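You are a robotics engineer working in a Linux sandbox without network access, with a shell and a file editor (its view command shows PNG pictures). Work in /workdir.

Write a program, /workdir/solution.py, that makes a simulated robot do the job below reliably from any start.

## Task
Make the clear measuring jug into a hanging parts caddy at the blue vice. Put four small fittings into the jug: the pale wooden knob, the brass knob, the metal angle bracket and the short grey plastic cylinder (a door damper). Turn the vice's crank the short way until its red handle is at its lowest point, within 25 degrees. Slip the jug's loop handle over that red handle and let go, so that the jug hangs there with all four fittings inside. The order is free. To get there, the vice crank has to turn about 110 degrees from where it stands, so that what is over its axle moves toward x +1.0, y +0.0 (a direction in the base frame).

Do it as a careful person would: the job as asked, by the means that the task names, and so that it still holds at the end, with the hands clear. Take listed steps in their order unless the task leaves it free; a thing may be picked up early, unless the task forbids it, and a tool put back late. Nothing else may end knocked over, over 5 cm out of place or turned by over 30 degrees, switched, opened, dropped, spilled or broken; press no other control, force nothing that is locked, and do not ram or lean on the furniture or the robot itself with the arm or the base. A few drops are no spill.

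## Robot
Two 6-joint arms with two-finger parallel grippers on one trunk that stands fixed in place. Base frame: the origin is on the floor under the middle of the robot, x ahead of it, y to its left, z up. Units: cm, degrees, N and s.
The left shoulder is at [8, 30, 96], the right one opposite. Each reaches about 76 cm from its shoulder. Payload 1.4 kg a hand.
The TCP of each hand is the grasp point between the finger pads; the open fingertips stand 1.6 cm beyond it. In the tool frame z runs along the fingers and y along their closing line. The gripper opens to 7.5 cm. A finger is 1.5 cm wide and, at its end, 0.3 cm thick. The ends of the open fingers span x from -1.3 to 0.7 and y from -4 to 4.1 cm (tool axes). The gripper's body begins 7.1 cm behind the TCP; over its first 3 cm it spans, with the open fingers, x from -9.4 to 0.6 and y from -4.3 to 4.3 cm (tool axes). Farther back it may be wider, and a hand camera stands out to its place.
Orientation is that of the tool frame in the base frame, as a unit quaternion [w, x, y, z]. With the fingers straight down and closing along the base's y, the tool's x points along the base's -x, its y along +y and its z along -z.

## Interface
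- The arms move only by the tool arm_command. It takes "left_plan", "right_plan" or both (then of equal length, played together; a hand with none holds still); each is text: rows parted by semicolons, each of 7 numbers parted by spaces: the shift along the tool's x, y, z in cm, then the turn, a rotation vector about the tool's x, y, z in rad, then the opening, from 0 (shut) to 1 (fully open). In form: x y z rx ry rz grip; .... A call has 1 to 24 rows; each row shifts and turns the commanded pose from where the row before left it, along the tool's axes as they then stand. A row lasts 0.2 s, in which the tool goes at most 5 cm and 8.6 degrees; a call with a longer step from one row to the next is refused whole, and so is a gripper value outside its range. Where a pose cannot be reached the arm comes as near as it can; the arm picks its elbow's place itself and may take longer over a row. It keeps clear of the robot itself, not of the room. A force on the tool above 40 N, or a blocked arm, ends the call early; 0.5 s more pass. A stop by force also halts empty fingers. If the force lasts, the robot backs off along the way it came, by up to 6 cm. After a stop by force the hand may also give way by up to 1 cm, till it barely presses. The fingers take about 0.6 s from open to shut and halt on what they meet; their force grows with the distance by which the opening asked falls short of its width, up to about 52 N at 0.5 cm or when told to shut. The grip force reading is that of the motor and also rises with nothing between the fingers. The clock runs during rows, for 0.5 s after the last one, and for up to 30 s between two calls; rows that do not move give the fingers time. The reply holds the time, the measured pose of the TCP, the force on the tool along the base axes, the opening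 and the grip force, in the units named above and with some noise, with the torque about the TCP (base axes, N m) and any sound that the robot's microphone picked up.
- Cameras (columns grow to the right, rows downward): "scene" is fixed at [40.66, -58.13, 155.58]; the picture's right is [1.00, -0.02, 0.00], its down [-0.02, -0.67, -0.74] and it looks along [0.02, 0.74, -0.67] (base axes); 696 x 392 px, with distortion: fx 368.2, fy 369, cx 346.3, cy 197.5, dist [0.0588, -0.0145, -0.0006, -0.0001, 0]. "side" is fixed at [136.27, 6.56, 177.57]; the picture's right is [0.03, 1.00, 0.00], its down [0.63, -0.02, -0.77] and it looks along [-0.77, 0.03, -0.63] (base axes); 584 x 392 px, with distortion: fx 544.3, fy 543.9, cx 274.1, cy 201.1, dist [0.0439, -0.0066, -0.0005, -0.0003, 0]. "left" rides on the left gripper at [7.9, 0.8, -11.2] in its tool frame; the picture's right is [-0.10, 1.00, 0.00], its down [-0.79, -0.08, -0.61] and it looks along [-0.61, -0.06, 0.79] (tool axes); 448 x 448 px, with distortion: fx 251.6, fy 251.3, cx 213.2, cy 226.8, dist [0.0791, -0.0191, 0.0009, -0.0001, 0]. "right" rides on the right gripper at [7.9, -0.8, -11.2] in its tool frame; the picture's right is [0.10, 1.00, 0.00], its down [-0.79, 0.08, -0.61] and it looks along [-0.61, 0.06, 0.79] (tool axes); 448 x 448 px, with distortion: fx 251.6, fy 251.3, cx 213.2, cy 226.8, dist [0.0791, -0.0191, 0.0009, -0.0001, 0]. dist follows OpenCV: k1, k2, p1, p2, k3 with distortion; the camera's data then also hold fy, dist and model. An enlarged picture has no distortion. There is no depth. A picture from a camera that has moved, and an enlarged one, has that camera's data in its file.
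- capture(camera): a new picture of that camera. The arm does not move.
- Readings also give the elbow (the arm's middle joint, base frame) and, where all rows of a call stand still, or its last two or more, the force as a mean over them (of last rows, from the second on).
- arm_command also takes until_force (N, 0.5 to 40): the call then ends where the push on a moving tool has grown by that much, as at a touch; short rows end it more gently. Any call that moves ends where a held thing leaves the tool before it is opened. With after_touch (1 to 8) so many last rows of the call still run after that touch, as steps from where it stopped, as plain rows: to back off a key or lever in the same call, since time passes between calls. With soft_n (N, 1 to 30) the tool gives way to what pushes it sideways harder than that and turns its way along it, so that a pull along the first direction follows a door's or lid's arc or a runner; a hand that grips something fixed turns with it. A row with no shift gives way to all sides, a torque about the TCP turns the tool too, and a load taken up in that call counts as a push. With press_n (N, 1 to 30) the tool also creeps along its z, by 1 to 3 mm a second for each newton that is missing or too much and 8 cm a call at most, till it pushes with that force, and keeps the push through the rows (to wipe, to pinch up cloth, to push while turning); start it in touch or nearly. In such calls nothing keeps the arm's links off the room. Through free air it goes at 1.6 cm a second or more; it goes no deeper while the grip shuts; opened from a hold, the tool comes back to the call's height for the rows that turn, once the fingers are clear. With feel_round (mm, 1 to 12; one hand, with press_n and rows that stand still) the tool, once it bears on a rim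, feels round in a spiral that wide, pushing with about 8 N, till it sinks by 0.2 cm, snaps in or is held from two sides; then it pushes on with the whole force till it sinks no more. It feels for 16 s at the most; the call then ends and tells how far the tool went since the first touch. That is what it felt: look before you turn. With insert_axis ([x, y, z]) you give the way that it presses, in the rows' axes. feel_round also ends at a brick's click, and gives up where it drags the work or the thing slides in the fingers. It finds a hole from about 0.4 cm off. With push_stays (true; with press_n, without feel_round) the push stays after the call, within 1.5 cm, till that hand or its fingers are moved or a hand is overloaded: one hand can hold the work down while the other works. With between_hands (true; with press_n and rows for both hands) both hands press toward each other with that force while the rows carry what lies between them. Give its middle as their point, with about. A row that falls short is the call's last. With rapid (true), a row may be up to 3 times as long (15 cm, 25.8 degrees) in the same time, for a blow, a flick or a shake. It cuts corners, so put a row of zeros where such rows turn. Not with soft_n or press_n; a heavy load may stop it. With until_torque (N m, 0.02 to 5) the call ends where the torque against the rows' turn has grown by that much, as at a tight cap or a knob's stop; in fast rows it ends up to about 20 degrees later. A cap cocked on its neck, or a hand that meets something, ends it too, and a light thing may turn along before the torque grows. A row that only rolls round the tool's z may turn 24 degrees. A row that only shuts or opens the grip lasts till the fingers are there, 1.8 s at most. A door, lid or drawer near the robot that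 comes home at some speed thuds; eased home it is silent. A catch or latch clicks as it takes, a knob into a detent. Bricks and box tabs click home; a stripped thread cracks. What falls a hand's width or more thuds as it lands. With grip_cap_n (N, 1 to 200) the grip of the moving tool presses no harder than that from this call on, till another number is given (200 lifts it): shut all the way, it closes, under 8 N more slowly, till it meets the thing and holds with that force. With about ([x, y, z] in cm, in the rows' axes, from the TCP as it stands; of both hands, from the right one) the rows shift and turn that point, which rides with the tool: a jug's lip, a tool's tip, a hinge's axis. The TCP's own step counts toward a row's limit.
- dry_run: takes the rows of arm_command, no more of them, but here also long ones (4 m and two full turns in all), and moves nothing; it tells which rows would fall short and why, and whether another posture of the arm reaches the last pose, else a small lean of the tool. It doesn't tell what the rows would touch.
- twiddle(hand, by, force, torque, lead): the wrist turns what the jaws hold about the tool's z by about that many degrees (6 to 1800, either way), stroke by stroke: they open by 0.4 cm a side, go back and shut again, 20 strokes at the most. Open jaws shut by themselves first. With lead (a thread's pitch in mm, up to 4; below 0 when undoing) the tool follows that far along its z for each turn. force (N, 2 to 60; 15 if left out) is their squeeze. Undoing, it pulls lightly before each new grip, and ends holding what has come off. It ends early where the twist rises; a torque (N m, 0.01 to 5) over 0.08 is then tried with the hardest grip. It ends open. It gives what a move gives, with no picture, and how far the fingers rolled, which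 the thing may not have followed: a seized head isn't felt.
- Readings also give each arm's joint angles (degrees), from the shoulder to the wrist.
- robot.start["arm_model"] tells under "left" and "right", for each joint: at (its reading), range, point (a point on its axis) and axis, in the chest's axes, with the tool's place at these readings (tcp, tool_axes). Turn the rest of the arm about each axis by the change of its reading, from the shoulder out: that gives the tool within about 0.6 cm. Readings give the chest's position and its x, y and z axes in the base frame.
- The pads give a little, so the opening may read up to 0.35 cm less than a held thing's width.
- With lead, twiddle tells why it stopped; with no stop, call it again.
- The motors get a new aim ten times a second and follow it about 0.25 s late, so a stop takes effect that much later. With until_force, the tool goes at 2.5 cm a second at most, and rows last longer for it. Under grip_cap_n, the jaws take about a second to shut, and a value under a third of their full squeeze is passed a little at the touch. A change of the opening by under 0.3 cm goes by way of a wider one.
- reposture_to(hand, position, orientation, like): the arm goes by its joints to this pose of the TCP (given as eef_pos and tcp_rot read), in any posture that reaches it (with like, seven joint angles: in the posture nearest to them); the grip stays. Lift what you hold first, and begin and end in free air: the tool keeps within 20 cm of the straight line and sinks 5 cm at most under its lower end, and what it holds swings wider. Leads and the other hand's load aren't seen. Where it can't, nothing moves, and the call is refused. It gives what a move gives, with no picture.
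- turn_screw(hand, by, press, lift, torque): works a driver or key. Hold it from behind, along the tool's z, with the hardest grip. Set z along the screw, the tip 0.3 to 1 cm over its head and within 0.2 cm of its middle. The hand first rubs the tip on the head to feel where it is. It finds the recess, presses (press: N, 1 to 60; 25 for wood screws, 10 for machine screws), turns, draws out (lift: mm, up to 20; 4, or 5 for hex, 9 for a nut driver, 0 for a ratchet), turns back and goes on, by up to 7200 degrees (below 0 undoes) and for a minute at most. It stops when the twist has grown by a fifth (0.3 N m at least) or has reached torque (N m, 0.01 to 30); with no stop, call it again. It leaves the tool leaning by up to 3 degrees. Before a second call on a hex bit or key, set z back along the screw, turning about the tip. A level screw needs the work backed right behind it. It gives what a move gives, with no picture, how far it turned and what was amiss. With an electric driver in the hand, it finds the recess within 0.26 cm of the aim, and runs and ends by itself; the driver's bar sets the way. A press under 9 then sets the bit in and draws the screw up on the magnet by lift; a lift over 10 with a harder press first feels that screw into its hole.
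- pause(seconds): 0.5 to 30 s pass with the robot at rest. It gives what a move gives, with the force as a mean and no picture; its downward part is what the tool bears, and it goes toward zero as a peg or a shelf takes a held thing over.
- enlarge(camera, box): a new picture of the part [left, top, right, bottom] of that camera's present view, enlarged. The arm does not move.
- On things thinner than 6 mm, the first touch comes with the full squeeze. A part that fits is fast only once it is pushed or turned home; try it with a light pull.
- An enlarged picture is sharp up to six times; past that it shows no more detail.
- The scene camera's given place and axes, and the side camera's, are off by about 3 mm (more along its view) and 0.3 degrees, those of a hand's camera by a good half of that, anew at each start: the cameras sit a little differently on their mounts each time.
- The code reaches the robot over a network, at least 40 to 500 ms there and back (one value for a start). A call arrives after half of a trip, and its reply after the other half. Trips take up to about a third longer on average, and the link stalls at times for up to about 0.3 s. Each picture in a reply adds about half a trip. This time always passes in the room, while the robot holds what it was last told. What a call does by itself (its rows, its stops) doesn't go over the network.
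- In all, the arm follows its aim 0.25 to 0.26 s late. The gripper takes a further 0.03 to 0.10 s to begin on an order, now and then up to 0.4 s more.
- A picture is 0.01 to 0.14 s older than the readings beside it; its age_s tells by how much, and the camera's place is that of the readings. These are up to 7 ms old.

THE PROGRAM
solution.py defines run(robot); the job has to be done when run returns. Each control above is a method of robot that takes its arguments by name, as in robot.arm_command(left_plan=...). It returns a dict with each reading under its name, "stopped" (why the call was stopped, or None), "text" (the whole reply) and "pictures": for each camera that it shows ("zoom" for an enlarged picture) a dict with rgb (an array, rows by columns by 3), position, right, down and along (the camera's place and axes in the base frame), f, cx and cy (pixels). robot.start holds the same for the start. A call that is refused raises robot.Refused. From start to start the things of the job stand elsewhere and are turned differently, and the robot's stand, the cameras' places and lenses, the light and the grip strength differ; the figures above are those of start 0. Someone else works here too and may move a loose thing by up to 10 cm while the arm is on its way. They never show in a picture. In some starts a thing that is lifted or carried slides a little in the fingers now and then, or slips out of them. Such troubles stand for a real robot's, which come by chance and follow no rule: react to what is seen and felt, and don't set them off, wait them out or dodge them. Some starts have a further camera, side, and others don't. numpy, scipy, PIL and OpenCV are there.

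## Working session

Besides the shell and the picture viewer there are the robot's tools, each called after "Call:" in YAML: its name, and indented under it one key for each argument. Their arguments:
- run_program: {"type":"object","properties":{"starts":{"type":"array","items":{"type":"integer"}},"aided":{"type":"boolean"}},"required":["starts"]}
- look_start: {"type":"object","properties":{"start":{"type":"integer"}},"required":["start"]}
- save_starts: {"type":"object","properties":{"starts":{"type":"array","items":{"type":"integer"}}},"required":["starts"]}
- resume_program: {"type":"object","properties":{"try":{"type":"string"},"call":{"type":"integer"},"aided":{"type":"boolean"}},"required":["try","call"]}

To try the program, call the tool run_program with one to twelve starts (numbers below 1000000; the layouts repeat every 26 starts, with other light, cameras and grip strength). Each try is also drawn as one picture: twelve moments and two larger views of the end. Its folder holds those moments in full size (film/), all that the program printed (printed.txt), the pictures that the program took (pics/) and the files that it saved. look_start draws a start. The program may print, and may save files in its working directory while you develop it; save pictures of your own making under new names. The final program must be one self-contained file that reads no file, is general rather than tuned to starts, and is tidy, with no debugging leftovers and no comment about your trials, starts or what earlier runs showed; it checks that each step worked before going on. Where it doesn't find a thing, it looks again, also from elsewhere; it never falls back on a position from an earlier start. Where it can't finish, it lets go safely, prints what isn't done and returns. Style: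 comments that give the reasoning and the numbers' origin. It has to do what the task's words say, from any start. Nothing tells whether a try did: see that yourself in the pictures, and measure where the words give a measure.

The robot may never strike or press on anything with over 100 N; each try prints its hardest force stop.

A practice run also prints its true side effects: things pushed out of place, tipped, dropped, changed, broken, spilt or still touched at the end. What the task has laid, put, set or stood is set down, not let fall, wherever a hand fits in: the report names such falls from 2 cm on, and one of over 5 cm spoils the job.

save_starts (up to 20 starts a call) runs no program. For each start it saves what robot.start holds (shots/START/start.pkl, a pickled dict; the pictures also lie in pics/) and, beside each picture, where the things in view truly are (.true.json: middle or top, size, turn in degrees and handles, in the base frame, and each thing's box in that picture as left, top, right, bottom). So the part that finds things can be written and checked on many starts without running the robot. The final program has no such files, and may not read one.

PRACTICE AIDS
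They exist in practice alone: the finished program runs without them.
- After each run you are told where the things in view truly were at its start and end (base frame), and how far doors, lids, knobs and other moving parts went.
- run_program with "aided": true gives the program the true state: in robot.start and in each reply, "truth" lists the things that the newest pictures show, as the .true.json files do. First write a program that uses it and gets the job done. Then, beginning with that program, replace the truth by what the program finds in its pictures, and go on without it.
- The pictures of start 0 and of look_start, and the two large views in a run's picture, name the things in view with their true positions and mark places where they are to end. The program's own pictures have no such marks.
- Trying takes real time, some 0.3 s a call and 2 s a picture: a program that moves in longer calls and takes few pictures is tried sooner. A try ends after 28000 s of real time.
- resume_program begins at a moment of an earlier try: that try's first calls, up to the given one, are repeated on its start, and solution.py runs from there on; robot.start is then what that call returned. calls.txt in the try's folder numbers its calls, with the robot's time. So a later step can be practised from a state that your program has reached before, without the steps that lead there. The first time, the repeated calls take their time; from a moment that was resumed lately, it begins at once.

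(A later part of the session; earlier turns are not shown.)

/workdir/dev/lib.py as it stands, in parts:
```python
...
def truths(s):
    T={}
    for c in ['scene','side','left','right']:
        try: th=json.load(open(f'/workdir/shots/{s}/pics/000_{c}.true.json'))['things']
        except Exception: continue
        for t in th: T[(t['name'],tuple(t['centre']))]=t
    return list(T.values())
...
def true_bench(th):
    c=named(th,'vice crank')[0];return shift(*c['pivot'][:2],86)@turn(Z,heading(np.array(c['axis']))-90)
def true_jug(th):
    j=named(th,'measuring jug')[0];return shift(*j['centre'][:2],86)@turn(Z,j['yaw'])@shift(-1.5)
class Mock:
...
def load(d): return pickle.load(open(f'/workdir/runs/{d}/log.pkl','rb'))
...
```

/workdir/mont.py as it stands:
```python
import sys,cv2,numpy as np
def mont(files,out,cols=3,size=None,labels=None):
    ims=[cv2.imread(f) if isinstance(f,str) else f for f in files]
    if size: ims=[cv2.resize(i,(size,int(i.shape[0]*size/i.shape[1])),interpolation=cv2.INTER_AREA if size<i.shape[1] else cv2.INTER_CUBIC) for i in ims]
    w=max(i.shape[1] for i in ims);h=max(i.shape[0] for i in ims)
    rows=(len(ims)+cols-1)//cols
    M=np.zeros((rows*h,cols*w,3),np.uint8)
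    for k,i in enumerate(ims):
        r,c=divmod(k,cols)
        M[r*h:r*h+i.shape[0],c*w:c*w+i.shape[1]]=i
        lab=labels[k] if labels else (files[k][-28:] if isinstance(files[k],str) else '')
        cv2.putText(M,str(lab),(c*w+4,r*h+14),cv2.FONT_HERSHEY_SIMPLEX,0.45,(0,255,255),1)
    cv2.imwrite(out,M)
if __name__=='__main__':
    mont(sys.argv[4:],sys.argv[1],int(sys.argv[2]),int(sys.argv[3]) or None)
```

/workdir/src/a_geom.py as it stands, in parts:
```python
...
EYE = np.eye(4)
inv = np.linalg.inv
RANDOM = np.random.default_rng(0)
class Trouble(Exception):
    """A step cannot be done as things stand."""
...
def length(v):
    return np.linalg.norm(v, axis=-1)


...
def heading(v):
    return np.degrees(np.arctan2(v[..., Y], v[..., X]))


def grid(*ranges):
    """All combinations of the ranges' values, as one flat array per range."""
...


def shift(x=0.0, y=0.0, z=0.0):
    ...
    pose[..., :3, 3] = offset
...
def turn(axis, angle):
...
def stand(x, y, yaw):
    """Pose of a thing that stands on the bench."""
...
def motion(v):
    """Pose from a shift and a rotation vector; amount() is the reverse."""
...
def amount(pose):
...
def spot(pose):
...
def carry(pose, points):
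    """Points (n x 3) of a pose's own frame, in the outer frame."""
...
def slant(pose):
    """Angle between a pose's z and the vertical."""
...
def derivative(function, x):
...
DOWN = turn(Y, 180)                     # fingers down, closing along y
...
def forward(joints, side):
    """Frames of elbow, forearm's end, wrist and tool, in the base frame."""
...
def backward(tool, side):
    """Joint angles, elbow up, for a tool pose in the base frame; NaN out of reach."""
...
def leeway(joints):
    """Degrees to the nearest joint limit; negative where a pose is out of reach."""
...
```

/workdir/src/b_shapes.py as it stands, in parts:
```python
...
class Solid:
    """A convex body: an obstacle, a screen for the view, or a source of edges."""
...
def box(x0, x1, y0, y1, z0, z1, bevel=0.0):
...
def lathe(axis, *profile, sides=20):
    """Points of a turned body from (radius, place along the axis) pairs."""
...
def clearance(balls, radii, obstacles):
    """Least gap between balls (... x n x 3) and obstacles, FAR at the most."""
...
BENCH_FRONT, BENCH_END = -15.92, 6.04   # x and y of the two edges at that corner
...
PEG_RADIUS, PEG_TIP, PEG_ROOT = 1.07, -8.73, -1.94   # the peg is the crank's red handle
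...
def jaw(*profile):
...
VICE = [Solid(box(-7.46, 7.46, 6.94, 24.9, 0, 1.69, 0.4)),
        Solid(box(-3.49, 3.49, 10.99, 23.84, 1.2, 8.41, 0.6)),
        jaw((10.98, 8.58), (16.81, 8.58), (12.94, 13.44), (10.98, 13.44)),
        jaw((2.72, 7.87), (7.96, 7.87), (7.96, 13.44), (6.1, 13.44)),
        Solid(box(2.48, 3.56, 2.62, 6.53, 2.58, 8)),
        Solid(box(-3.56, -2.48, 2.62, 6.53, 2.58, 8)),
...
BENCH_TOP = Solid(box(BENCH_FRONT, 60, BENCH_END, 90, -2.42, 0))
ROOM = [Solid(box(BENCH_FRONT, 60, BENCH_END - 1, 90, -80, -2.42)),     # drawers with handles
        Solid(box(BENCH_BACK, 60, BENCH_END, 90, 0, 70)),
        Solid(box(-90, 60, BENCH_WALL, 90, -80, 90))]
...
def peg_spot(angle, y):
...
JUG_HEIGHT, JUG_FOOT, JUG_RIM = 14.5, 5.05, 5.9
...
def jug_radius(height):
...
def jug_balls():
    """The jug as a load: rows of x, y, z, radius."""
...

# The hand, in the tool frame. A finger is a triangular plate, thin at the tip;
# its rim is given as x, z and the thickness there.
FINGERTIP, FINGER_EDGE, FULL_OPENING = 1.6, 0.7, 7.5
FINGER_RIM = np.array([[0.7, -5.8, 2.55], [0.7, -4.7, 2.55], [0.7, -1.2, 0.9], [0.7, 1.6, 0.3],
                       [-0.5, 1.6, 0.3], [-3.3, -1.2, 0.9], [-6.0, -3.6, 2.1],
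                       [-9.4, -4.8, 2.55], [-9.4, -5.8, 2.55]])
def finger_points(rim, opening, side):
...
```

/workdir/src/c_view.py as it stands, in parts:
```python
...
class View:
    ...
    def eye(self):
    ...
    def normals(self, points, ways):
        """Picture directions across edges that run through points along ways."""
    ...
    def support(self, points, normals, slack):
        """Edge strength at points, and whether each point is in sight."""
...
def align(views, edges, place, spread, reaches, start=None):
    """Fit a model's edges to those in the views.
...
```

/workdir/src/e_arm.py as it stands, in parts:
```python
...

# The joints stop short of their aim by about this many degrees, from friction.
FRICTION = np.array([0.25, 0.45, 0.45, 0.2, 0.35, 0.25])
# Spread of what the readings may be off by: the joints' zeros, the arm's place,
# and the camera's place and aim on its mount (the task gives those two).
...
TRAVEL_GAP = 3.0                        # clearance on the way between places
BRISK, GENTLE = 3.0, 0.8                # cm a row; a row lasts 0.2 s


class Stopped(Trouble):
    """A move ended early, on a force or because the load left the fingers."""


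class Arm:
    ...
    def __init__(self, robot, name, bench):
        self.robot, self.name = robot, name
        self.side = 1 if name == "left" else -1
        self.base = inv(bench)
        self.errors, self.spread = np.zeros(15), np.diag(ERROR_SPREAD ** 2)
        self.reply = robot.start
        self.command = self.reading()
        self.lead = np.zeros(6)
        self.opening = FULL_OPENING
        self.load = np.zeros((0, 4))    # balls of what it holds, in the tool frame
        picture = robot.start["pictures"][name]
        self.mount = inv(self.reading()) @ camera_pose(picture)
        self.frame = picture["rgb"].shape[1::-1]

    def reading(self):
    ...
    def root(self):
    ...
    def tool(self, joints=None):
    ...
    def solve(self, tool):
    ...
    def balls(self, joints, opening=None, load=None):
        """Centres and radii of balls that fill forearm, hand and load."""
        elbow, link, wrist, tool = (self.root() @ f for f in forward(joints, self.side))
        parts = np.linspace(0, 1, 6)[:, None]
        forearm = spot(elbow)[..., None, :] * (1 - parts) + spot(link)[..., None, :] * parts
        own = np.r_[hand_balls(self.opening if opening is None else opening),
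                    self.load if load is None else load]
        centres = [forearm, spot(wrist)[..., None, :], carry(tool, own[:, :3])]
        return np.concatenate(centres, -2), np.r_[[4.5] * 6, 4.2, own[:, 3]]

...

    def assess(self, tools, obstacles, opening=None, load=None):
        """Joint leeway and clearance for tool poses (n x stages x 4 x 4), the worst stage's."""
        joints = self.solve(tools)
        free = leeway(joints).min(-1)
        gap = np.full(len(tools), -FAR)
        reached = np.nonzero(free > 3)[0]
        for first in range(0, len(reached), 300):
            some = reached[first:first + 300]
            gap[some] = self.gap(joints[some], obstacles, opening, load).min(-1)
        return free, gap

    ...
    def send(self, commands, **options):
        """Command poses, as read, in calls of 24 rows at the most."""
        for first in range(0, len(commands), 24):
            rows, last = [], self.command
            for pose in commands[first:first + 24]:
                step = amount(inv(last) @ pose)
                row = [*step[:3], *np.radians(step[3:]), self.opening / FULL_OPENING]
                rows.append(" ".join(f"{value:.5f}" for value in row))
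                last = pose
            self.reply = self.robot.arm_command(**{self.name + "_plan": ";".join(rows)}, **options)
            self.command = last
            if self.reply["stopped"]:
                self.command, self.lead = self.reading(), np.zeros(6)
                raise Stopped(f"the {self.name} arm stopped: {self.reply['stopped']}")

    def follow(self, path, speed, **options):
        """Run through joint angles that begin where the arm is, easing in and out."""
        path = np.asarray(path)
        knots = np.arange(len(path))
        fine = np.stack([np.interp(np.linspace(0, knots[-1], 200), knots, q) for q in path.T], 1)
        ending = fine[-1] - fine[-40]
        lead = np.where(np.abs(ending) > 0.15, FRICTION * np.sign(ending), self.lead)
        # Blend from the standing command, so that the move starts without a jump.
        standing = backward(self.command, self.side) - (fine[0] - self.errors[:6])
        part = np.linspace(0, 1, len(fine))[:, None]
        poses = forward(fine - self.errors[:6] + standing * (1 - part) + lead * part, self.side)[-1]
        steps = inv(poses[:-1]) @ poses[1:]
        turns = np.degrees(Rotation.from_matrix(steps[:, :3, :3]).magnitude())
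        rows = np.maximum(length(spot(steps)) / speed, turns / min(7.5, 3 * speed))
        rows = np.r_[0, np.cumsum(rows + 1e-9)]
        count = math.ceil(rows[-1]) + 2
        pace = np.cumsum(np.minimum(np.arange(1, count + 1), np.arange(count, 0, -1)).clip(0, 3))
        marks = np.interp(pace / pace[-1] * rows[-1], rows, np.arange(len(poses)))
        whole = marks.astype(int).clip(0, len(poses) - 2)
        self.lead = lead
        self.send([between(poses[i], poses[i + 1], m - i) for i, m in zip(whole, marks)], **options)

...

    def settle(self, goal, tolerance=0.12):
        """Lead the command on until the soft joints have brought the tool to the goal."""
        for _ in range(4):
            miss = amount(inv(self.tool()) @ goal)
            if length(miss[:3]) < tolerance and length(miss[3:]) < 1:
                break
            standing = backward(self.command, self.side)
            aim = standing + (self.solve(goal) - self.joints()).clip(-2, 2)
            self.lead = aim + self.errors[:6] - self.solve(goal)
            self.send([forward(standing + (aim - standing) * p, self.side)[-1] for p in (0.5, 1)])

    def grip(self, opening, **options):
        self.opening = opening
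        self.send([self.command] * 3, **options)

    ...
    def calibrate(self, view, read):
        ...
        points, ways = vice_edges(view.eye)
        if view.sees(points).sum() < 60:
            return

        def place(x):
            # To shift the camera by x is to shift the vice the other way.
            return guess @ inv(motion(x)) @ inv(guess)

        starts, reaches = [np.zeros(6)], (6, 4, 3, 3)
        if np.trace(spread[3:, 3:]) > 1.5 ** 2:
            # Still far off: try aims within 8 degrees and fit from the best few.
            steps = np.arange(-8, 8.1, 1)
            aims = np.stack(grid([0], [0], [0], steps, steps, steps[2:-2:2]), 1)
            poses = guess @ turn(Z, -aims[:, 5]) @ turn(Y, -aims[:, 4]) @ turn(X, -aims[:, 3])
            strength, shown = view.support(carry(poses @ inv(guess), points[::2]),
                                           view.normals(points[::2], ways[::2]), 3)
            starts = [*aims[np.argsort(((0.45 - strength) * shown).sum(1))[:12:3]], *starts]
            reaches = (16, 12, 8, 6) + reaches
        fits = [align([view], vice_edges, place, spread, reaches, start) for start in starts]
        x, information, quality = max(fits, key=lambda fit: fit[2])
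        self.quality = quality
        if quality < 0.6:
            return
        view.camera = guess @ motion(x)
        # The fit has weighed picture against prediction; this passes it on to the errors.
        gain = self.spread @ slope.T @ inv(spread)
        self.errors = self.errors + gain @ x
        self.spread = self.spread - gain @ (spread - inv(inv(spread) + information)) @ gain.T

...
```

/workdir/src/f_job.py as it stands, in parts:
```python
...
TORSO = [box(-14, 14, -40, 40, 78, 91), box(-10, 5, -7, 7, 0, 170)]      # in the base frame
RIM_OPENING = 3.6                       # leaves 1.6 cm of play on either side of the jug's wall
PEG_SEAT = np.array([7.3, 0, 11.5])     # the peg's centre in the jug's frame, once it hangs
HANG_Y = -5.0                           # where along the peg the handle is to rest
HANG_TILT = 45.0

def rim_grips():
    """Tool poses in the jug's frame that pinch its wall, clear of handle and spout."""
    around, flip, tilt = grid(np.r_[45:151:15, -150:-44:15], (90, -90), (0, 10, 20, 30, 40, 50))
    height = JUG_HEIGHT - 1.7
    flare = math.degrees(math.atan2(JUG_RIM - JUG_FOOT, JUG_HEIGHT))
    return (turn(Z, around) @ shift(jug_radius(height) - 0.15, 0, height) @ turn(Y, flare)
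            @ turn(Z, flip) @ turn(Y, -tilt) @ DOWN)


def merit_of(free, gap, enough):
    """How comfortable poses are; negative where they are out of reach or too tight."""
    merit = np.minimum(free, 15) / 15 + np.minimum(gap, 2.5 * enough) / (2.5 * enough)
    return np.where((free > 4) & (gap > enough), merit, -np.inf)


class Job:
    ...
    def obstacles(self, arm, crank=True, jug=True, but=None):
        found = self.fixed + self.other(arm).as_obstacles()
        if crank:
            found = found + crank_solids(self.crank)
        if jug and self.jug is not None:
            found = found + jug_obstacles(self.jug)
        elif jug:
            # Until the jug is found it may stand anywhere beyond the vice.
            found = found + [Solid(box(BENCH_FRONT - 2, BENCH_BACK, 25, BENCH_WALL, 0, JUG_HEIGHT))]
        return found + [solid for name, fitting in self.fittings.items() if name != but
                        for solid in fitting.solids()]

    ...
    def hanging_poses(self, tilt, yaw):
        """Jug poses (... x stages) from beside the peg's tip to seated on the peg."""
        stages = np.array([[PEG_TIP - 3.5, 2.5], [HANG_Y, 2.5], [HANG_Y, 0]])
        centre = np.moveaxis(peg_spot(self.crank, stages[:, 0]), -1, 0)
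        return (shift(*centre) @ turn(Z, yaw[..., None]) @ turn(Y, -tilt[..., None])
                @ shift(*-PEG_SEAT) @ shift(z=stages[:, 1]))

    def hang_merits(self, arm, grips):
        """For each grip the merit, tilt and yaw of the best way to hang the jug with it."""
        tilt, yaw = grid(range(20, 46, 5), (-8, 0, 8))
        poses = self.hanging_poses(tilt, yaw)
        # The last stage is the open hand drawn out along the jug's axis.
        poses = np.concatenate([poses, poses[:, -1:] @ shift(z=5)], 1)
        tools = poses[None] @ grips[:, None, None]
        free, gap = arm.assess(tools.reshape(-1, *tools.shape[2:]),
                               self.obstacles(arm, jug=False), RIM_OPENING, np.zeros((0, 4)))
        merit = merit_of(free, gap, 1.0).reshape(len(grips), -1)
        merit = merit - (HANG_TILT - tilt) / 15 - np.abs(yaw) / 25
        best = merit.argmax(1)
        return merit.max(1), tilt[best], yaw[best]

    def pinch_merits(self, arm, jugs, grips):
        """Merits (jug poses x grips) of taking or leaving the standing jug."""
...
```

View /workdir/v/a.png

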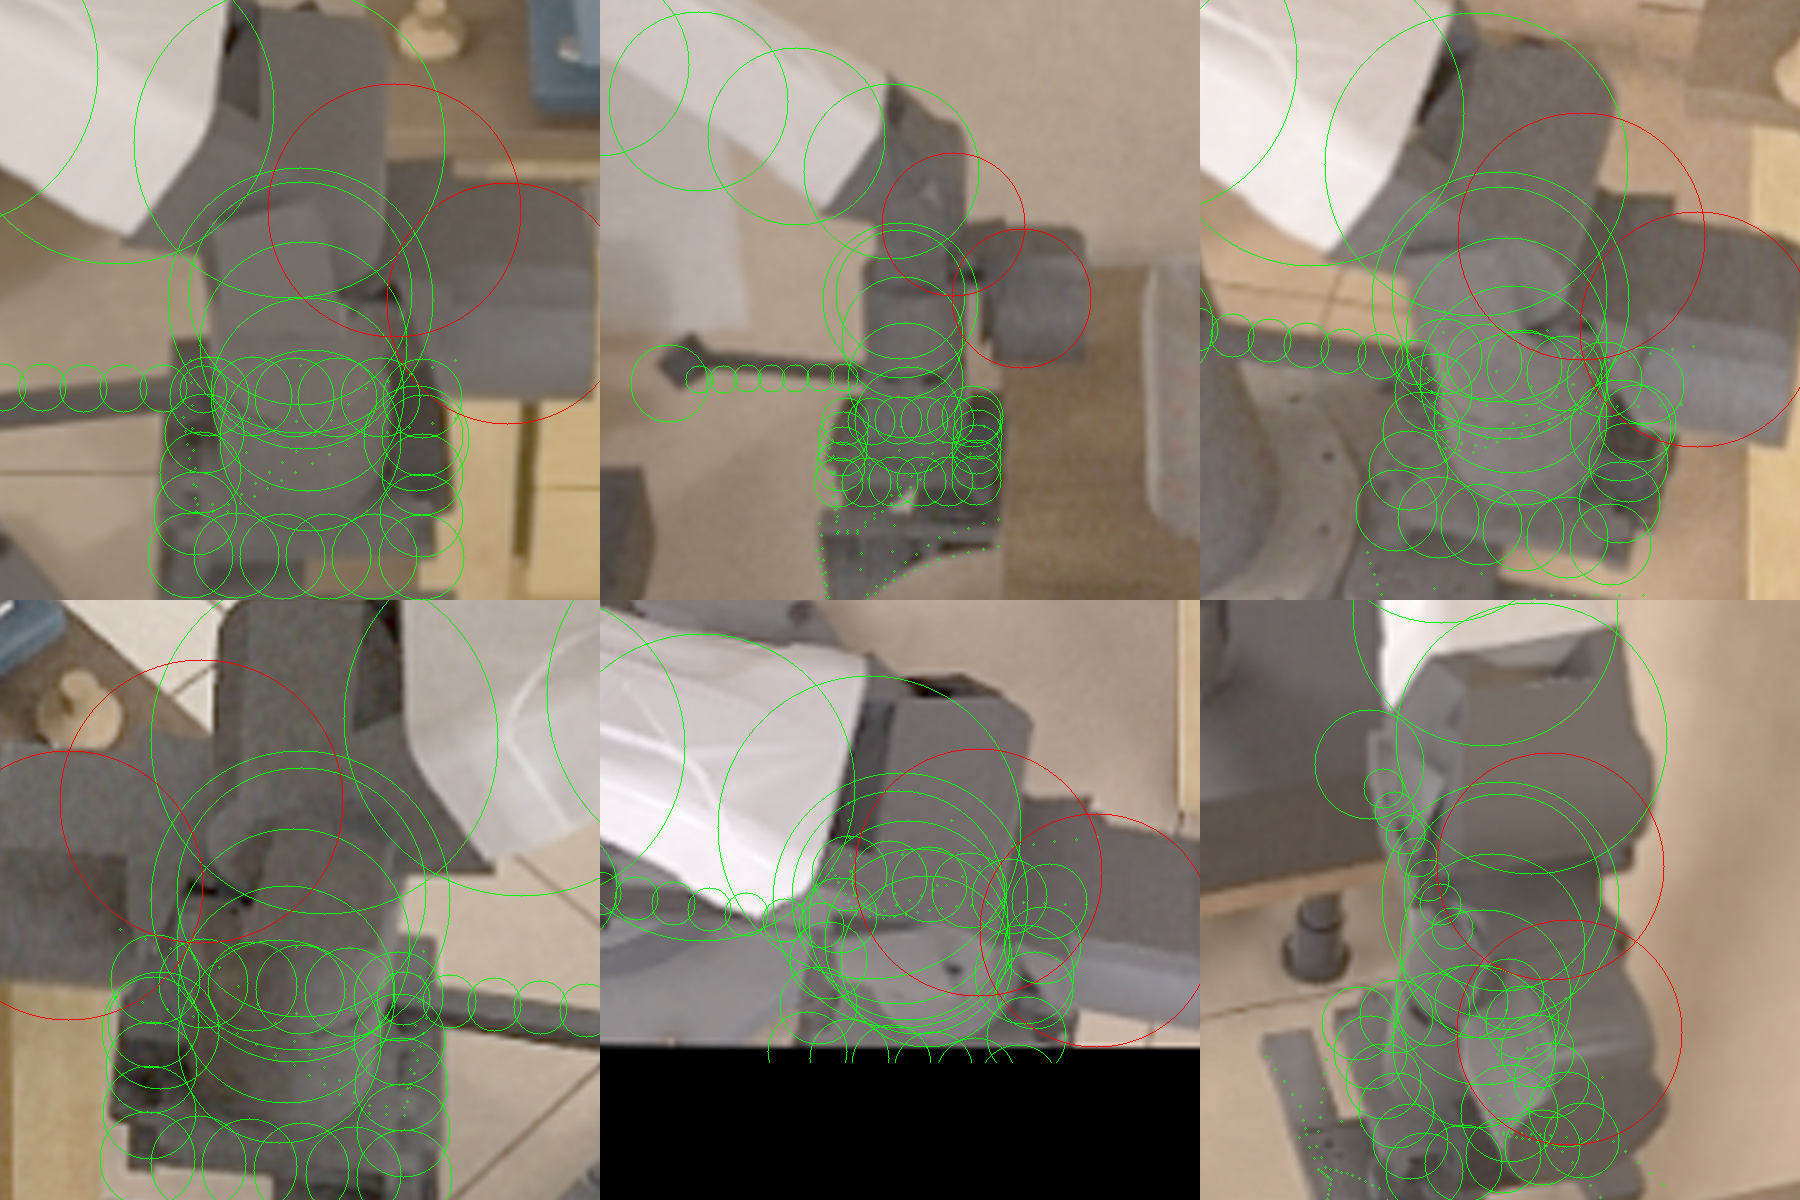

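```bash
cd /workdir && cat > dev/trk.py <<'E'
exec(open('/workdir/dev/lib.py').read())
def pose_of(r,n):
    w,*v=r[n+'_tcp_rot'];p=shift(*r[n+'_eef_pos']);p[:3,:3]=Rotation.from_quat([*v,w]).as_matrix();return p
def jac(q,s):
    T=forward(q,s)[-1];J=derivative(lambda q:amount(inv(T)@forward(q,s)[-1]),q)
    return np.r_[T[:3,:3]@J[:3]*.573,T[:3,:3]@J[3:]]
def track(d):
    L=load(d);out=[]
    for n,s in(('left',1),('right',-1)):
        cmd=pose_of(L[0]['r'],n);qm0=backward(cmd,s)
        for l in L:
            if l['call']=='arm_command' and n+'_plan' in l['kw']:
                qs=[backward(cmd,s)]
                for row in l['kw'][n+'_plan'].split(';'):
                    v=np.array(row.split(),float);cmd=cmd@motion(np.r_[v[:3],np.degrees(v[3:6])]);qs.append(backward(cmd,s))
                r=l['r'];m=pose_of(r,n);qm=backward(m,s)
                if r['stopped']: cmd=m
                out.append(dict(d=d,n=n,s=s,t=r['t'],q=qm,e=qs[-1]-qm,dq=qm-qm0,end=qs[-1]-qs[max(0,len(qs)-5)],J=jac(qm,s),W=np.r_[r[n+'_contact_force'],r[n+'_moment']],open=r[n+'_opening'],gf=r[n+'_grasp_force'],stop=r['stopped']));qm0=qm
    return out
if __name__=='__main__':
  for d in sys.argv[1:]:
    D=track(d);E=np.array([x['e'] for x in D]);T=np.array([x['J'].T@x['W'] for x in D])
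    print(d,'kp Nm/rad',np.array([np.polyfit(np.radians(E[:,j]),T[:,j],1)[0] for j in range(6)]),'corr',np.array([np.corrcoef(E[:,j],T[:,j])[0,1] for j in range(6)]))
    for n in('left','right'):
      for j in range(6):
        S=[x for x in D if x['n']==n and not(x['gf']>20 and x['open']>.1) and abs(x['end'][j])>.6 and abs(x['dq'][j])>2 and not x['stop']]
        if len(S)>3: print('  ',n,j,' '.join(f"{x['e'][j]*np.sign(x['end'][j]):.2f}{'+' if x['end'][j]>0 else '-'}@{-x['J'][2,j]*100:.0f}" for x in S[:12]))
E
python3 dev/trk.py 007_start14 008_start20
```

```text
007_start14 kp Nm/rad [  4.01 -29.62 -43.86  -3.76  -8.06  -3.41] corr [ 0.02 -0.42 -0.39 -0.1  -0.19 -0.13]
   left 0 0.14-@0 0.18+@0 0.05-@0 0.11+@-0 0.22+@-0 0.11+@0 0.15+@-0 -0.02+@0 0.33-@0 0.13-@0 0.01+@0
   left 1 0.61-@26 0.25+@34 -0.30-@29 0.22+@32 0.47+@38 1.00+@49 0.81-@49 0.93-@49 0.43+@64 0.87+@63 0.72+@63 0.92-@58
   left 2 -0.44+@26 0.21-@32 -0.06+@28 0.09-@27 0.38-@28 1.50-@32 0.44+@33 0.90-@33 -0.02-@39 0.36+@44 -0.00+@38 0.17+@34
   left 3 0.34+@2 0.43-@7 0.61+@3 0.44-@4 -0.57-@9 0.43-@8 0.57+@9 0.39-@20 0.81-@19 -0.12-@17 0.19-@17 0.21-@18
   left 4 0.32-@6 0.51-@15 0.33+@14 0.35+@10 0.26+@3 0.43+@-0 0.04+@-2 0.60+@-3 0.06-@-3 0.20+@-3
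   left 5 0.47+@-2 0.29+@0 0.16-@-2 0.12-@-3 0.25-@0 0.25+@1 0.36-@2 0.32+@2
   right 0 0.23+@0 0.18+@-0 0.27-@-0 0.48-@0
   right 1 0.20+@53 0.73+@61 0.65+@63 0.80+@59 1.57-@57 1.00-@45 0.42-@27
   right 2 -0.25-@40 0.72+@45 0.33-@45 0.12-@38 0.33+@31 0.32+@27
   right 3 1.11-@15 0.97-@23 3.24+@13 3.01+@12 0.26+@5 0.32+@2
   right 4 0.24-@5 0.40+@0 1.24-@3 0.42-@11 0.01+@0
   right 5 0.27-@1 0.27+@-0 0.16+@-1 0.53-@-2 0.21+@-0
008_start20 kp Nm/rad [-39.67 -42.56 -72.66  -4.34   6.43  -0.89] corr [-0.23 -0.48 -0.51 -0.08  0.1  -0.03]
   left 0 0.23-@-0 0.05+@0 0.31-@-0 0.36+@0 0.22+@0 0.20+@0
   left 1 0.69-@26 0.86+@34 0.39-@28 0.71+@42 0.70+@54 1.39-@57
   left 2 0.90-@32 0.25+@32 0.64-@37 0.37-@41 0.23+@41 1.02+@34
   left 3 0.15+@2 0.19-@7 0.39-@7 0.28-@12 0.28-@17 0.21-@16
   left 4 0.52-@6 0.43-@14 0.33+@7 0.13+@1 0.07+@2
   left 5 -0.13+@-2 0.38+@-1 0.41-@-3 0.39-@0
   right 0 0.26+@0 0.18-@-0 0.27-@0 0.20-@0
   right 1 0.34+@54 0.64+@60 0.69+@62 0.92+@62 1.11+@59 0.80-@46 0.75-@27
   right 2 -0.00-@40 0.70+@43 0.70-@43 -0.07-@39 1.42-@35 -0.58-@34 -0.69-@33 1.58+@32 0.71+@28
   right 3 0.53-@15 0.92-@22 3.33+@14 3.82+@10 2.46+@9 -0.24+@8 0.40-@7 0.08+@3
   right 4 0.25-@5 0.36+@-0 1.31-@6 1.37-@8 0.51-@10 0.25+@0
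   right 5 0.14-@1 0.38+@0 0.36+@-2 0.26-@-3 0.20-@-1 0.30+@-0
```

```bash
cd /workdir && python3 - <<'E'
import re
def sub(f,a,b,n=1):
    s=open(f).read();assert s.count(a)>=1,(f,a);open(f,'w').write(s.replace(a,b) if n==0 else s.replace(a,b,n))
def cut(f,a,b,new):
    s=open(f).read();i=s.index(a);j=s.index(b,i);open(f,'w').write(s[:i]+new+s[j:])
f='src/e_arm.py'
cut(f,"# The joints stop short","# Spread of what",'''# The joints are soft (N m per radian) and stop short of their aim by their
# friction (degrees); both were read off the gap between command and reading.
STIFFNESS = np.array([80, 80, 80, 10, 10, 10])
FRICTION = np.array([0.2, 0.7, 0.4, 0.28, 0.3, 0.26])
''')
sub(f,'''        self.lead = np.zeros(6)
        self.opening = FULL_OPENING
        self.load = np.zeros((0, 4))    # balls of what it holds, in the tool frame
''','''        self.drag = np.zeros(6)         # how far each joint's command leads it against friction
        self.opening = FULL_OPENING
        self.load = NO_LOAD             # balls of what it holds, in the tool frame
        self.mass, self.mass_centre = 0.0, np.zeros(3)
''')
sub(f,"class Stopped(Trouble):","NO_LOAD = np.zeros((0, 4))\n\n\nclass Stopped(Trouble):")
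sub(f,"a row; a row lasts 0.2 s\n\n\n","a row; a row lasts 0.2 s\n")
cut(f,"        centres = [forearm","    def assess",'''        # The wrist's motor stands out ahead of it by 10 cm.
        motor = carry(link, np.array([[3, 0, -3], [5.5, 0, -7], [8, 0, -7]]))
        centres = [forearm, motor, spot(wrist)[..., None, :], carry(tool, own[:, :3])]
        return np.concatenate(centres, -2), np.r_[[4.5] * 6, [4.0] * 4, own[:, 3]]

    def gap(self, joints, obstacles, opening=None, load=None):
        """Clearance from the obstacles, and of the camera from its own forearm."""
        centres, radii = self.balls(joints, opening, load)
        camera = spot(self.tool(joints) @ self.mount)[..., None, :]
        return np.minimum(clearance(centres, radii, obstacles),
                          length(centres[..., :6, :] - camera).min(-1) - 6.5)

''')
sub(f,'''                self.command, self.lead = self.reading(), np.zeros(6)
''','''                self.command, self.drag = self.reading(), np.zeros(6)
''')
cut(f,"    def follow(","        steps = inv(poses",'''    def sag(self, joints):
        """Degrees by which each kg of load pulls the joints from their command."""
        probes = joints[..., None, :] + np.r_[np.zeros((1, 6)), 0.1 * np.eye(6)]
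        height = spot(self.tool(probes) @ shift(*self.mass_centre))[..., Z] / 100
        torque = -9.81 * (height[..., 1:] - height[..., :1]) / math.radians(0.1)
        return np.degrees(torque / STIFFNESS)

    def strain(self):
        """Degrees by which the joints stand short of their command."""
        return backward(self.command, self.side) - backward(self.reading(), self.side)

    def weigh(self):
        """The mass that the hand bears, from how far the joints sag after a move."""
        sag, trust = self.sag(self.joints()), 1 / FRICTION ** 2
        return float(-(trust * sag * (self.strain() - self.drag)).sum() / (trust * sag ** 2).sum())

    def follow(self, path, speed, **options):
        """Run through joint angles that begin where the arm is, easing in and out."""
        knots = np.arange(len(path))
        fine = np.stack([np.interp(np.linspace(0, knots[-1], 200), knots, q)
                         for q in np.transpose(path)], 1)
        # Each joint's command leads it against friction, on the side that it last moved to.
        drags = [self.drag]
        for step in np.diff(fine, axis=0):
            drags.append((drags[-1] + 1.5 * step).clip(-FRICTION, FRICTION))
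        aims = fine - self.errors[:6] + drags - self.mass * self.sag(fine)
        # Fade the standing command out, so that the move starts without a jump.
        aims += (backward(self.command, self.side) - aims[0]) * np.linspace(1, 0, len(fine))[:, None]
        poses = forward(aims, self.side)[-1]
''')
sub(f,"        self.lead = lead\n","        self.drag = drags[-1]\n")
cut(f,"    def settle(","    def grip(",'''    def settle(self, goal, tolerance=0.15):
        """Lead the command on until the soft joints have brought the tool to the goal."""
        for _ in range(4):
            miss = amount(inv(self.tool()) @ goal)
            if length(miss[:3]) < tolerance and length(miss[3:]) < 1:
                break
            joints = self.joints()
            short = (self.solve(goal) - joints).clip(-3, 3)
            # A joint that has to turn back must first be led across its friction.
            held = np.sign(short) * (self.strain() + self.mass * self.sag(joints))
            slack = (0.8 * FRICTION - held).clip(0, 1.6 * FRICTION) * (np.abs(short) / 0.1).clip(0, 1)
            self.drag = (self.drag + np.sign(short) * slack).clip(-FRICTION, FRICTION)
            standing = backward(self.command, self.side)
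            self.send([forward(standing + part * (short + np.sign(short) * slack), self.side)[-1]
                       for part in (0.4, 0.8, 1)])

''')
cut(f,"        starts, reaches = [np.zeros(6)]","        self.quality",'''        x, information, quality = align([view], vice_edges, place, spread, (8, 6, 4, 3, 3))
        if quality < 0.75:
            # It may be farther off: try aims within 8 degrees and fit from the best few.
            steps = np.arange(-8, 8.1, 1)
            aims = np.stack(grid([0], [0], [0], steps, steps, steps[2:-2:2]), 1)
            poses = guess @ turn(Z, -aims[:, 5]) @ turn(Y, -aims[:, 4]) @ turn(X, -aims[:, 3])
            strength, shown = view.support(carry(poses @ inv(guess), points[::2]),
                                           view.normals(points[::2], ways[::2]), 3)
            fits = [align([view], vice_edges, place, spread, (14, 10, 8, 6, 4, 3, 3), start)
                    for start in aims[np.argsort(((0.45 - strength) * shown).sum(1))[:12:3]]]
            x, information, quality = max(fits + [(x, information, quality)], key=lambda f: f[2])
''')
sub(f,"        if quality < 0.6:\n","        if quality < 0.6 or x @ inv(spread) @ x > 40:\n")
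f='src/b_shapes.py'
sub(f,"jaw((2.72, 7.87), (7.96, 7.87), (7.96, 13.44), (6.1, 13.44))","jaw((2.92, 7.87), (8.16, 7.87), (8.16, 13.44), (6.3, 13.44))")
sub(f,"2.62, 6.53","2.82, 6.73",0)
sub(f,"# The hand, in the tool frame.",'''class Rest:
    """One way in which a fitting can lie on the bench, and how to pinch it then.

    A grip is (x, y, height of the fingertips, directions of the closing line,
    width held, largest lean of the closing line), all in the resting frame.
    """

    def __init__(self, parts, grips, pose=EYE, symmetry=360):
        parts = [carry(pose, part) for part in parts]
        every = np.concatenate(parts)
        middle = (every.min(0) + every.max(0)) / 2
        self.parts = [part - [middle[X], middle[Y], every[:, Z].min()] for part in parts]
        self.solids = [Solid(part) for part in self.parts]
        self.grips, self.symmetry = grips, symmetry
        self.top = np.ptp(every[:, Z])


KNOB = [lathe(Z, (1.55, 0), (1.7, 0.2), (1.7, 0.55), (0.65, 1.4)), lathe(Z, (0.65, 1.2), (0.65, 2.6))]
DAMPER = [box(-3.1, 1.4, -0.8, 0.8, 0, 1.4, 0.25), lathe(X, (0.35, 1.2), (0.35, 3.1), sides=12) + [0, 0, 0.7]]
BRACKET = [box(-2, 2, -1.5, 1.5, 0, 0.2), box(-2, -1.8, -1.5, 1.5, 0, 4)]
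KNOB_RESTS = [Rest(KNOB, [(0, 0, 1.4, range(0, 180, 15), 1.3, 12)], symmetry=1)]
RESTS = {"wooden knob": KNOB_RESTS,
         "brass knob": KNOB_RESTS,
         "damper": [Rest(DAMPER, [(x, 0, 0.3, [90], 1.6, 16) for x in (-1.6, -0.8, 0.2)])],
         "bracket": [Rest(BRACKET, [(-1.8, 0, 1.6, [90], 3.0, 8), (-1.9, 0, 2.4, [0], 0.2, 12)])]}


class Fitting:
    def __init__(self, name, rest, pose):
        self.name, self.rest, self.pose = name, rest, pose
        self.solids = [Solid(carry(pose, part)) for part in rest.parts]
        self.points = np.concatenate([solid.points for solid in self.solids])


# The hand, in the tool frame.''')
f='src/f_job.py'
sub(f,"fitting.solids()]","fitting.solids]")
sub(f,"np.zeros((0, 4))","NO_LOAD",0)
sub(f,"[7.3, 0, 11.5]","[7.95, 0, 11.75]")
sub(f,"HANG_TILT = 45.0","HANG_TILT = 50.0")
sub(f,"range(20, 46, 5)","range(25, 51, 5)")
cut(f,"    around, flip, tilt = grid","def merit_of",'''    around, flip, tilt = grid(np.r_[45:151:15, -150:-44:15], (90, -90), range(0, 71, 10))
    # As deep as the gripper's rails allow, which come down on the rim as the hand tilts.
    height = JUG_HEIGHT - np.interp(tilt, (50, 70), (1.7, 0.5))
    flare = math.degrees(math.atan2(JUG_RIM - JUG_FOOT, JUG_HEIGHT))
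    # The triangle of finger that overlaps the wall is to touch it with its middle.
    ahead = np.interp(tilt, (0, 50, 70), (-1.2, 0.5, 1.0))
    return (turn(Z, around) @ shift(jug_radius(height) - 0.15, 0, height) @ turn(Y, flare)
            @ turn(Z, flip) @ shift(ahead) @ turn(Y, -tilt) @ DOWN)


''')
cut(f,"        stages = np.array([[PEG_TIP","    def hang_merits",'''        pegs = peg_spot(self.crank, np.array([PEG_TIP - 3.5, HANG_Y, HANG_Y]))
        return (shift(*pegs.T) @ turn(Z, yaw[..., None]) @ turn(Y, -tilt[..., None])
                @ shift(*-np.array([PEG_SLOT, PEG_SLOT, PEG_SEAT]).T))

''')
sub(f,"HANG_Y = ","PEG_SLOT = np.array([7.35, 0, 10.3])    # and while it slides in between wall and handle\nHANG_Y = ")
s=open(f).read().rstrip()+'''

    def fitting_grips(self, arm, fitting):
        """The best pinch on a fitting: merit, tool pose, opening to come with, width to hold."""
        # The fingertips go nearer to the bench than to anything else.
        obstacles = [thing for thing in self.obstacles(arm, but=fitting.name) if thing is not BENCH_TOP]
        obstacles.append(Solid(BENCH_TOP.points - [0, 0, 0.8]))
        best = (-np.inf, None, None, None)
        for x, y, height, closing, width, most_lean in fitting.rest.grips:
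            closing, flip, tilt, lean = grid(closing, (90, -90), range(-20, 46, 5),
                                             np.linspace(-most_lean, most_lean, 5))
            aims = turn(Z, closing + flip) @ turn(X, lean) @ turn(Y, -tilt) @ DOWN
            pad = carry(aims, np.array([[-0.2, 0, 0.9]]))[:, 0]
            lowest = carry(aims, finger_points(FINGER_RIM[3:5], width, 1) * [[1], [1], [1], [1]])[..., Z].min(1)
            lowest = np.minimum(lowest, carry(aims, finger_points(FINGER_RIM[3:5], width, -1))[..., Z].min(1))
            tools = fitting.pose @ shift(x - pad[:, X], y - pad[:, Y], height - lowest) @ aims
            for play in (2.0, 1.3):
                stages = shift(z=np.array([0, 3, HOVER])) @ tools[:, None]
                merit = merit_of(*arm.assess(stages, obstacles, width + play, NO_LOAD), 0.45)
                merit -= np.abs(lean) / 25 + np.abs(tilt - 15) / 60 + (2 - play) + 0.4 * (width < 1)
                if merit.max() > best[0]:
                    best = merit.max(), tools[merit.argmax()], width + play, width
        return best

    def way_in(self, arm, opening, load):
        """Tool poses (above the jug, deep in it) for letting a load go; None if there are none."""
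        count = 20000
        x, y = RANDOM.normal(0, 1.8, (2, count))
        z, tilt, swing, roll, slope = RANDOM.uniform(
            (9, 0, -35, -100, 0), (15, 75, 35, 100, 0.7), (count, 5)).T
        middle = spot(self.jug)
        outward = turn(Z, heading(middle - spot(arm.root() @ shift(6, 30 * arm.side))) + swing)
        deep = shift(middle[X] + x, middle[Y] + y, z) @ outward @ turn(Y, -tilt) @ DOWN @ turn(Z, roll)
        out = (outward @ turn(Y, -slope * tilt))[:, :3, Z]
        out *= ((JUG_HEIGHT + 5.5 - z) / out[:, Z])[:, None]
        stages = shift(*np.moveaxis(out[:, None] * np.linspace(1, 0, 6)[:, None], -1, 0)) @ deep[:, None]
        inside = length(carry(inv(self.jug) @ deep, load[:, :3])[..., :2]).max(1) < JUG_FOOT - 0.8
        usable = np.nonzero(inside & (leeway(arm.solve(stages[:, ::5])).min(1) > 5))[0]
        usable = usable[np.argsort(z[usable])]
        obstacles = self.obstacles(arm)
        for first in range(0, len(usable), 500):
            some = usable[first:first + 500]
            some = some[arm.assess(stages[some, -1:], obstacles, opening, load)[1] > 0.9]
            merit = merit_of(*arm.assess(stages[some], obstacles, opening, load), 0.9) - z[some] / 2
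            if np.isfinite(merit).any():
                return stages[some[merit.argmax()], ::5]
        return None

    def jug_places(self):
        """Random poses in which the jug would stand free on the bench."""
        x, y, yaw = RANDOM.uniform((BENCH_FRONT + 6.5, 30, 0), (8, 58, 360), (1500, 3)).T
        places, balls = stand(x, y, yaw), jug_balls()
        others = VICE + ROOM[1:] + [s for fitting in self.fittings.values() for s in fitting.solids]
        return places[clearance(carry(places, balls[:, :3]), balls[:, 3], others) > 1.5][:300]

    def plan_jug(self, must_move=False):
        """The next thing to do with the jug: arm, grip, and a place to stand it or None to hang it.

        Each grip on the way costs comfort, so the plan has as few as will do.
        """
        grips = rim_grips()
        hang = np.array([self.hang_merits(arm, grips)[0] for arm in self.arms])
        take = np.array([self.pinch_merits(arm, self.jug[None], grips)[0] for arm in self.arms])
        worth, places = hang - 9 * must_move, None
        if (take + worth).max() < 2.6:
            places = self.jug_places()
            leave = np.array([self.pinch_merits(arm, places, grips) for arm in self.arms]) - 2
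            reach = np.min([length(spot(places) - spot(arm.root() @ shift(6, 30 * arm.side)))
                            for arm in self.arms], axis=0)
            onward = hang
            for _ in range(3):
                place_worth = (leave + onward[:, None]).max((0, 2)) - 1.2 - (reach - 45).clip(0) / 15
                by_place = leave + place_worth[:, None]
                onward = np.maximum(hang, by_place.max(1))
            worth = np.maximum(worth, by_place.max(1))
        if not np.isfinite((take + worth).max()):
            raise Trouble("no hand can take the jug")
        best = np.unravel_index((take + worth).argmax(), take.shape)
        direct = worth[best] == hang[best]
        return self.arms[best[0]], grips[best[1]], None if direct else places[by_place[best[0], :, best[1]].argmax()]


'''
s=s.replace("RIM_OPENING = 3.6","HOVER = 5.5                             # height over a grip from which the hand looks again\nRIM_OPENING = 3.6")
open(f,'w').write(s)
E
cat >> dev/lib.py <<'E'
def true_fittings(th,B,names=None):
    out={};kn=['wooden knob','brass knob']
    for t in th:
        n={'door damper':'damper','angle bracket':'bracket'}.get(t['name']) or (kn.pop(0) if t['name']=='door knob' else None)
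        if n: out[n]=Fitting(n,RESTS[n][0],inv(B)@shift(*t['centre'][:2],86)@turn(Z,t['yaw']))
    return out
def desc(g): return f"phi {heading(spot(g)):.0f} tilt {180-slant(g):.0f}"
E
cat > /tmp/f.py <<'E'
exec(open('/workdir/dev/lib.py').read())
for s in map(int,sys.argv[1:]):
    th=truths(s);B=true_bench(th);job=Job(Mock(s),B);job.jug=inv(B)@true_jug(th);job.crank=180;job.fittings=true_fittings(th,B)
    t=time.time();out=f"{s}"
    for a in job.arms: a.as_obstacles=lambda:[]
    a=job.arms[0]
    while job.fittings:
        R={n:job.fitting_grips(a,f) for n,f in job.fittings.items()};n=max(R,key=lambda n:R[n][0]);m,T,o,w=R[n]
        out+=f" {n[:4]} {m:.1f}"+(f"/{180-slant(T):.0f}/{w}" if T is not None else '');del job.fittings[n]
    t1=time.time();W=job.way_in(a,2.5,np.array([[0,0,2.2,1.7]]));t2=time.time()
    out+=' | in '+(f"z{W[1][2,3]:.1f} tilt {180-slant(W[1]):.0f}" if W is not None else 'NONE')
    for k in range(4):
        try: arm,g,P=job.plan_jug()
        except Trouble as e: out+=str(e);break
        out+=f" | {arm.name[0]} {desc(g)}"
        if P is None: out+=f" hang t{job.hang_merits(arm,g[None])[1][0]}";break
        job.jug=P;out+=f" to {spot(P)[:2].round()} {heading(P[:3,0]):.0f}"
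    print(out,'| s',round(t1-t,1),round(t2-t1,1),round(time.time()-t2,1),flush=True)
E
export OPENBLAS_NUM_THREADS=1; (python3 /tmp/f.py $(seq 0 12) > /tmp/o1 2>&1 & python3 /tmp/f.py $(seq 13 25) > /tmp/o2 2>&1; wait); cat /tmp/o1 /tmp/o2
```

```text
0 bras 2.0/15/1.3 wood 1.9/20/1.3 damp 1.8/25/1.6 brac 0.8/46/3.0 | in z10.3 tilt 35 | l phi -88 tilt 40 hang t50 | s 1.6 0.2 0.9
1 bras 1.8/30/1.3 wood 1.5/19/1.3 damp 1.4/25/1.6 brac 1.0/40/3.0 | in z13.2 tilt 43 | l phi -130 tilt 50 hang t50 | s 0.8 0.3 1.1
2 damp 2.0/15/1.6 wood 1.9/20/1.3 brac 1.9/20/3.0 bras 1.8/25/1.3 | in z11.6 tilt 37 | l phi -118 tilt 40 hang t50 | s 1.9 0.3 1.1
3 bras 2.0/15/1.3 brac 1.9/15/3.0 damp 2.0/15/1.6 wood 1.5/45/1.3 | in z11.3 tilt 35 | l phi -37 tilt 60 to [-9. 40.] 3 | l phi -137 tilt 30 hang t50 | s 2.3 0.3 2.8
4 brac 2.0/15/3.0 damp 2.0/15/1.6 bras 1.9/20/1.3 wood 1.1/45/1.3 | in z12.7 tilt 42 | l phi -73 tilt 40 hang t40 | s 3.6 0.4 0.5
5 bras 2.0/15/1.3 wood 1.7/21/1.3 damp 1.2/35/1.6 brac 1.1/45/0.2 | in z12.8 tilt 43 | l phi -100 tilt 50 hang t45 | s 1.3 0.3 1.0
6 bras 2.0/15/1.3 brac 1.9/15/3.0 damp 1.9/20/1.6 wood 1.3/45/1.3 | in z13.4 tilt 49 | l phi -130 tilt 70 to [-7. 36.] -37 | l phi -62 tilt 30 hang t50 | s 3.4 0.4 1.9
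7 bras 2.0/15/1.3 wood 1.8/16/1.3 brac 1.3/13/3.0 damp 1.6/40/1.6 | in z10.8 tilt 31 | l phi -152 tilt 40 to [-7. 36.] -60 | l phi -92 tilt 30 hang t50 | s 1.7 0.3 2.5
8 bras 1.9/15/1.3 brac 1.6/21/3.0 damp 1.8/25/1.6 wood 1.6/40/1.3 | in z11.6 tilt 27 | l phi -82 tilt 60 to [-8. 37.] 30 | r phi 127 tilt 60 hang t25 | s 0.6 0.4 2.5
9 wood 2.0/15/1.3 bras 2.0/15/1.3 damp 1.5/15/1.6 brac 1.0/41/3.0 | in z11.2 tilt 25 | l phi -88 tilt 40 hang t50 | s 1.8 0.3 0.9
10 wood 2.0/15/1.3 damp 2.0/15/1.6 brac 1.9/15/3.0 bras 1.4/45/1.3 | in z12.0 tilt 38 | l phi -70 tilt 50 hang t40 | s 1.5 0.3 1.7
11 bras 2.0/15/1.3 brac 1.7/25/3.0 wood 1.5/45/1.3 damp 1.4/20/1.6 | in z13.0 tilt 41 | l phi 143 tilt 60 to [-9. 45.] 73 | l phi -125 tilt 70 hang t35 | s 0.9 0.4 1.9
12 bras 2.0/15/1.3 brac 1.6/17/3.0 damp 2.0/15/1.6 wood 1.6/40/1.3 | in z12.3 tilt 40 | l phi -73 tilt 40 hang t50 | s 1.9 0.4 0.9
13 bras 1.8/25/1.3 brac 1.6/40/3.0 wood 1.5/45/1.3 damp 1.3/31/1.6 | in z13.4 tilt 46 | l phi 95 tilt 70 to [-6. 32.] -14 | l phi -62 tilt 30 hang t45 | s 2.9 0.3 1.1
14 bras 2.0/15/1.3 damp 1.7/15/1.6 brac 1.7/17/3.0 wood 1.5/45/1.3 | in z12.5 tilt 41 | l phi -118 tilt 40 hang t50 | s 1.7 0.3 0.8
15 bras 2.0/15/1.3 brac 1.8/25/3.0 wood 1.8/25/1.3 damp 0.6/30/1.6 | in z10.5 tilt 26 | l phi -125 tilt 70 hang t35 | s 0.9 0.2 0.7
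16 bras 1.8/30/1.3 wood 1.6/26/1.3 brac 1.4/25/0.2 damp 1.7/30/1.6 | in NONE | l phi 140 tilt 70 hang t25 | s 1.1 0.3 1.7
17 bras 2.0/15/1.3 damp 1.8/25/1.6 brac 1.8/16/3.0 wood 1.5/40/1.3 | in z14.0 tilt 45 | l phi -100 tilt 50 hang t45 | s 2.3 0.5 1.0
18 bras 2.0/15/1.3 damp 2.0/15/1.6 brac 1.6/15/0.2 wood 1.3/45/1.3 | in z10.3 tilt 31 | l phi 115 tilt 20 hang t50 | s 1.6 0.2 1.4
19 bras 2.0/15/1.3 damp 1.9/20/1.6 brac 1.8/16/3.0 wood 1.5/45/1.3 | in z13.0 tilt 43 | l phi -130 tilt 50 hang t50 | s 1.7 0.4 0.8
20 bras 1.9/20/1.3 brac 1.9/20/3.0 damp 1.8/25/1.6 wood 1.5/45/1.3 | in z12.8 tilt 42 | l phi -118 tilt 40 hang t50 | s 1.8 0.3 1.0
21 bras 1.9/20/1.3 wood 1.8/16/1.3 brac 1.8/30/3.0 damp 0.9/22/1.6 | in z13.3 tilt 44 | l phi 55 tilt 70 to [-9. 38.] -66 | l phi -73 tilt 40 hang t50 | s 1.5 0.3 2.2
22 bras 2.0/15/1.3 brac 1.8/16/3.0 wood 1.8/16/1.3 damp 1.5/17/1.6 | in z12.3 tilt 42 | l phi 140 tilt 70 to [-8. 37.] 17 | l phi -137 tilt 30 hang t50 | s 1.6 0.3 2.5
23 bras 2.0/15/1.3 damp 1.9/15/1.6 brac 1.7/17/3.0 wood 1.6/40/1.3 | in z10.8 tilt 33 | l phi 155 tilt 50 to [-8. 53.] 82 | l phi -133 tilt 40 hang t50 | s 1.5 0.2 2.4
24 bras 2.0/15/1.3 wood 1.9/20/1.3 damp 1.8/25/1.6 brac 1.2/40/0.2 | in z11.6 tilt 40 | l phi -130 tilt 50 hang t50 | s 1.6 0.3 0.8
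25 bras 2.0/15/1.3 damp 2.0/15/1.6 brac 1.8/16/3.0 wood 1.7/21/1.3 | in z13.1 tilt 48 | l phi -115 tilt 50 hang t45 | s 2.0 0.4 0.8
```

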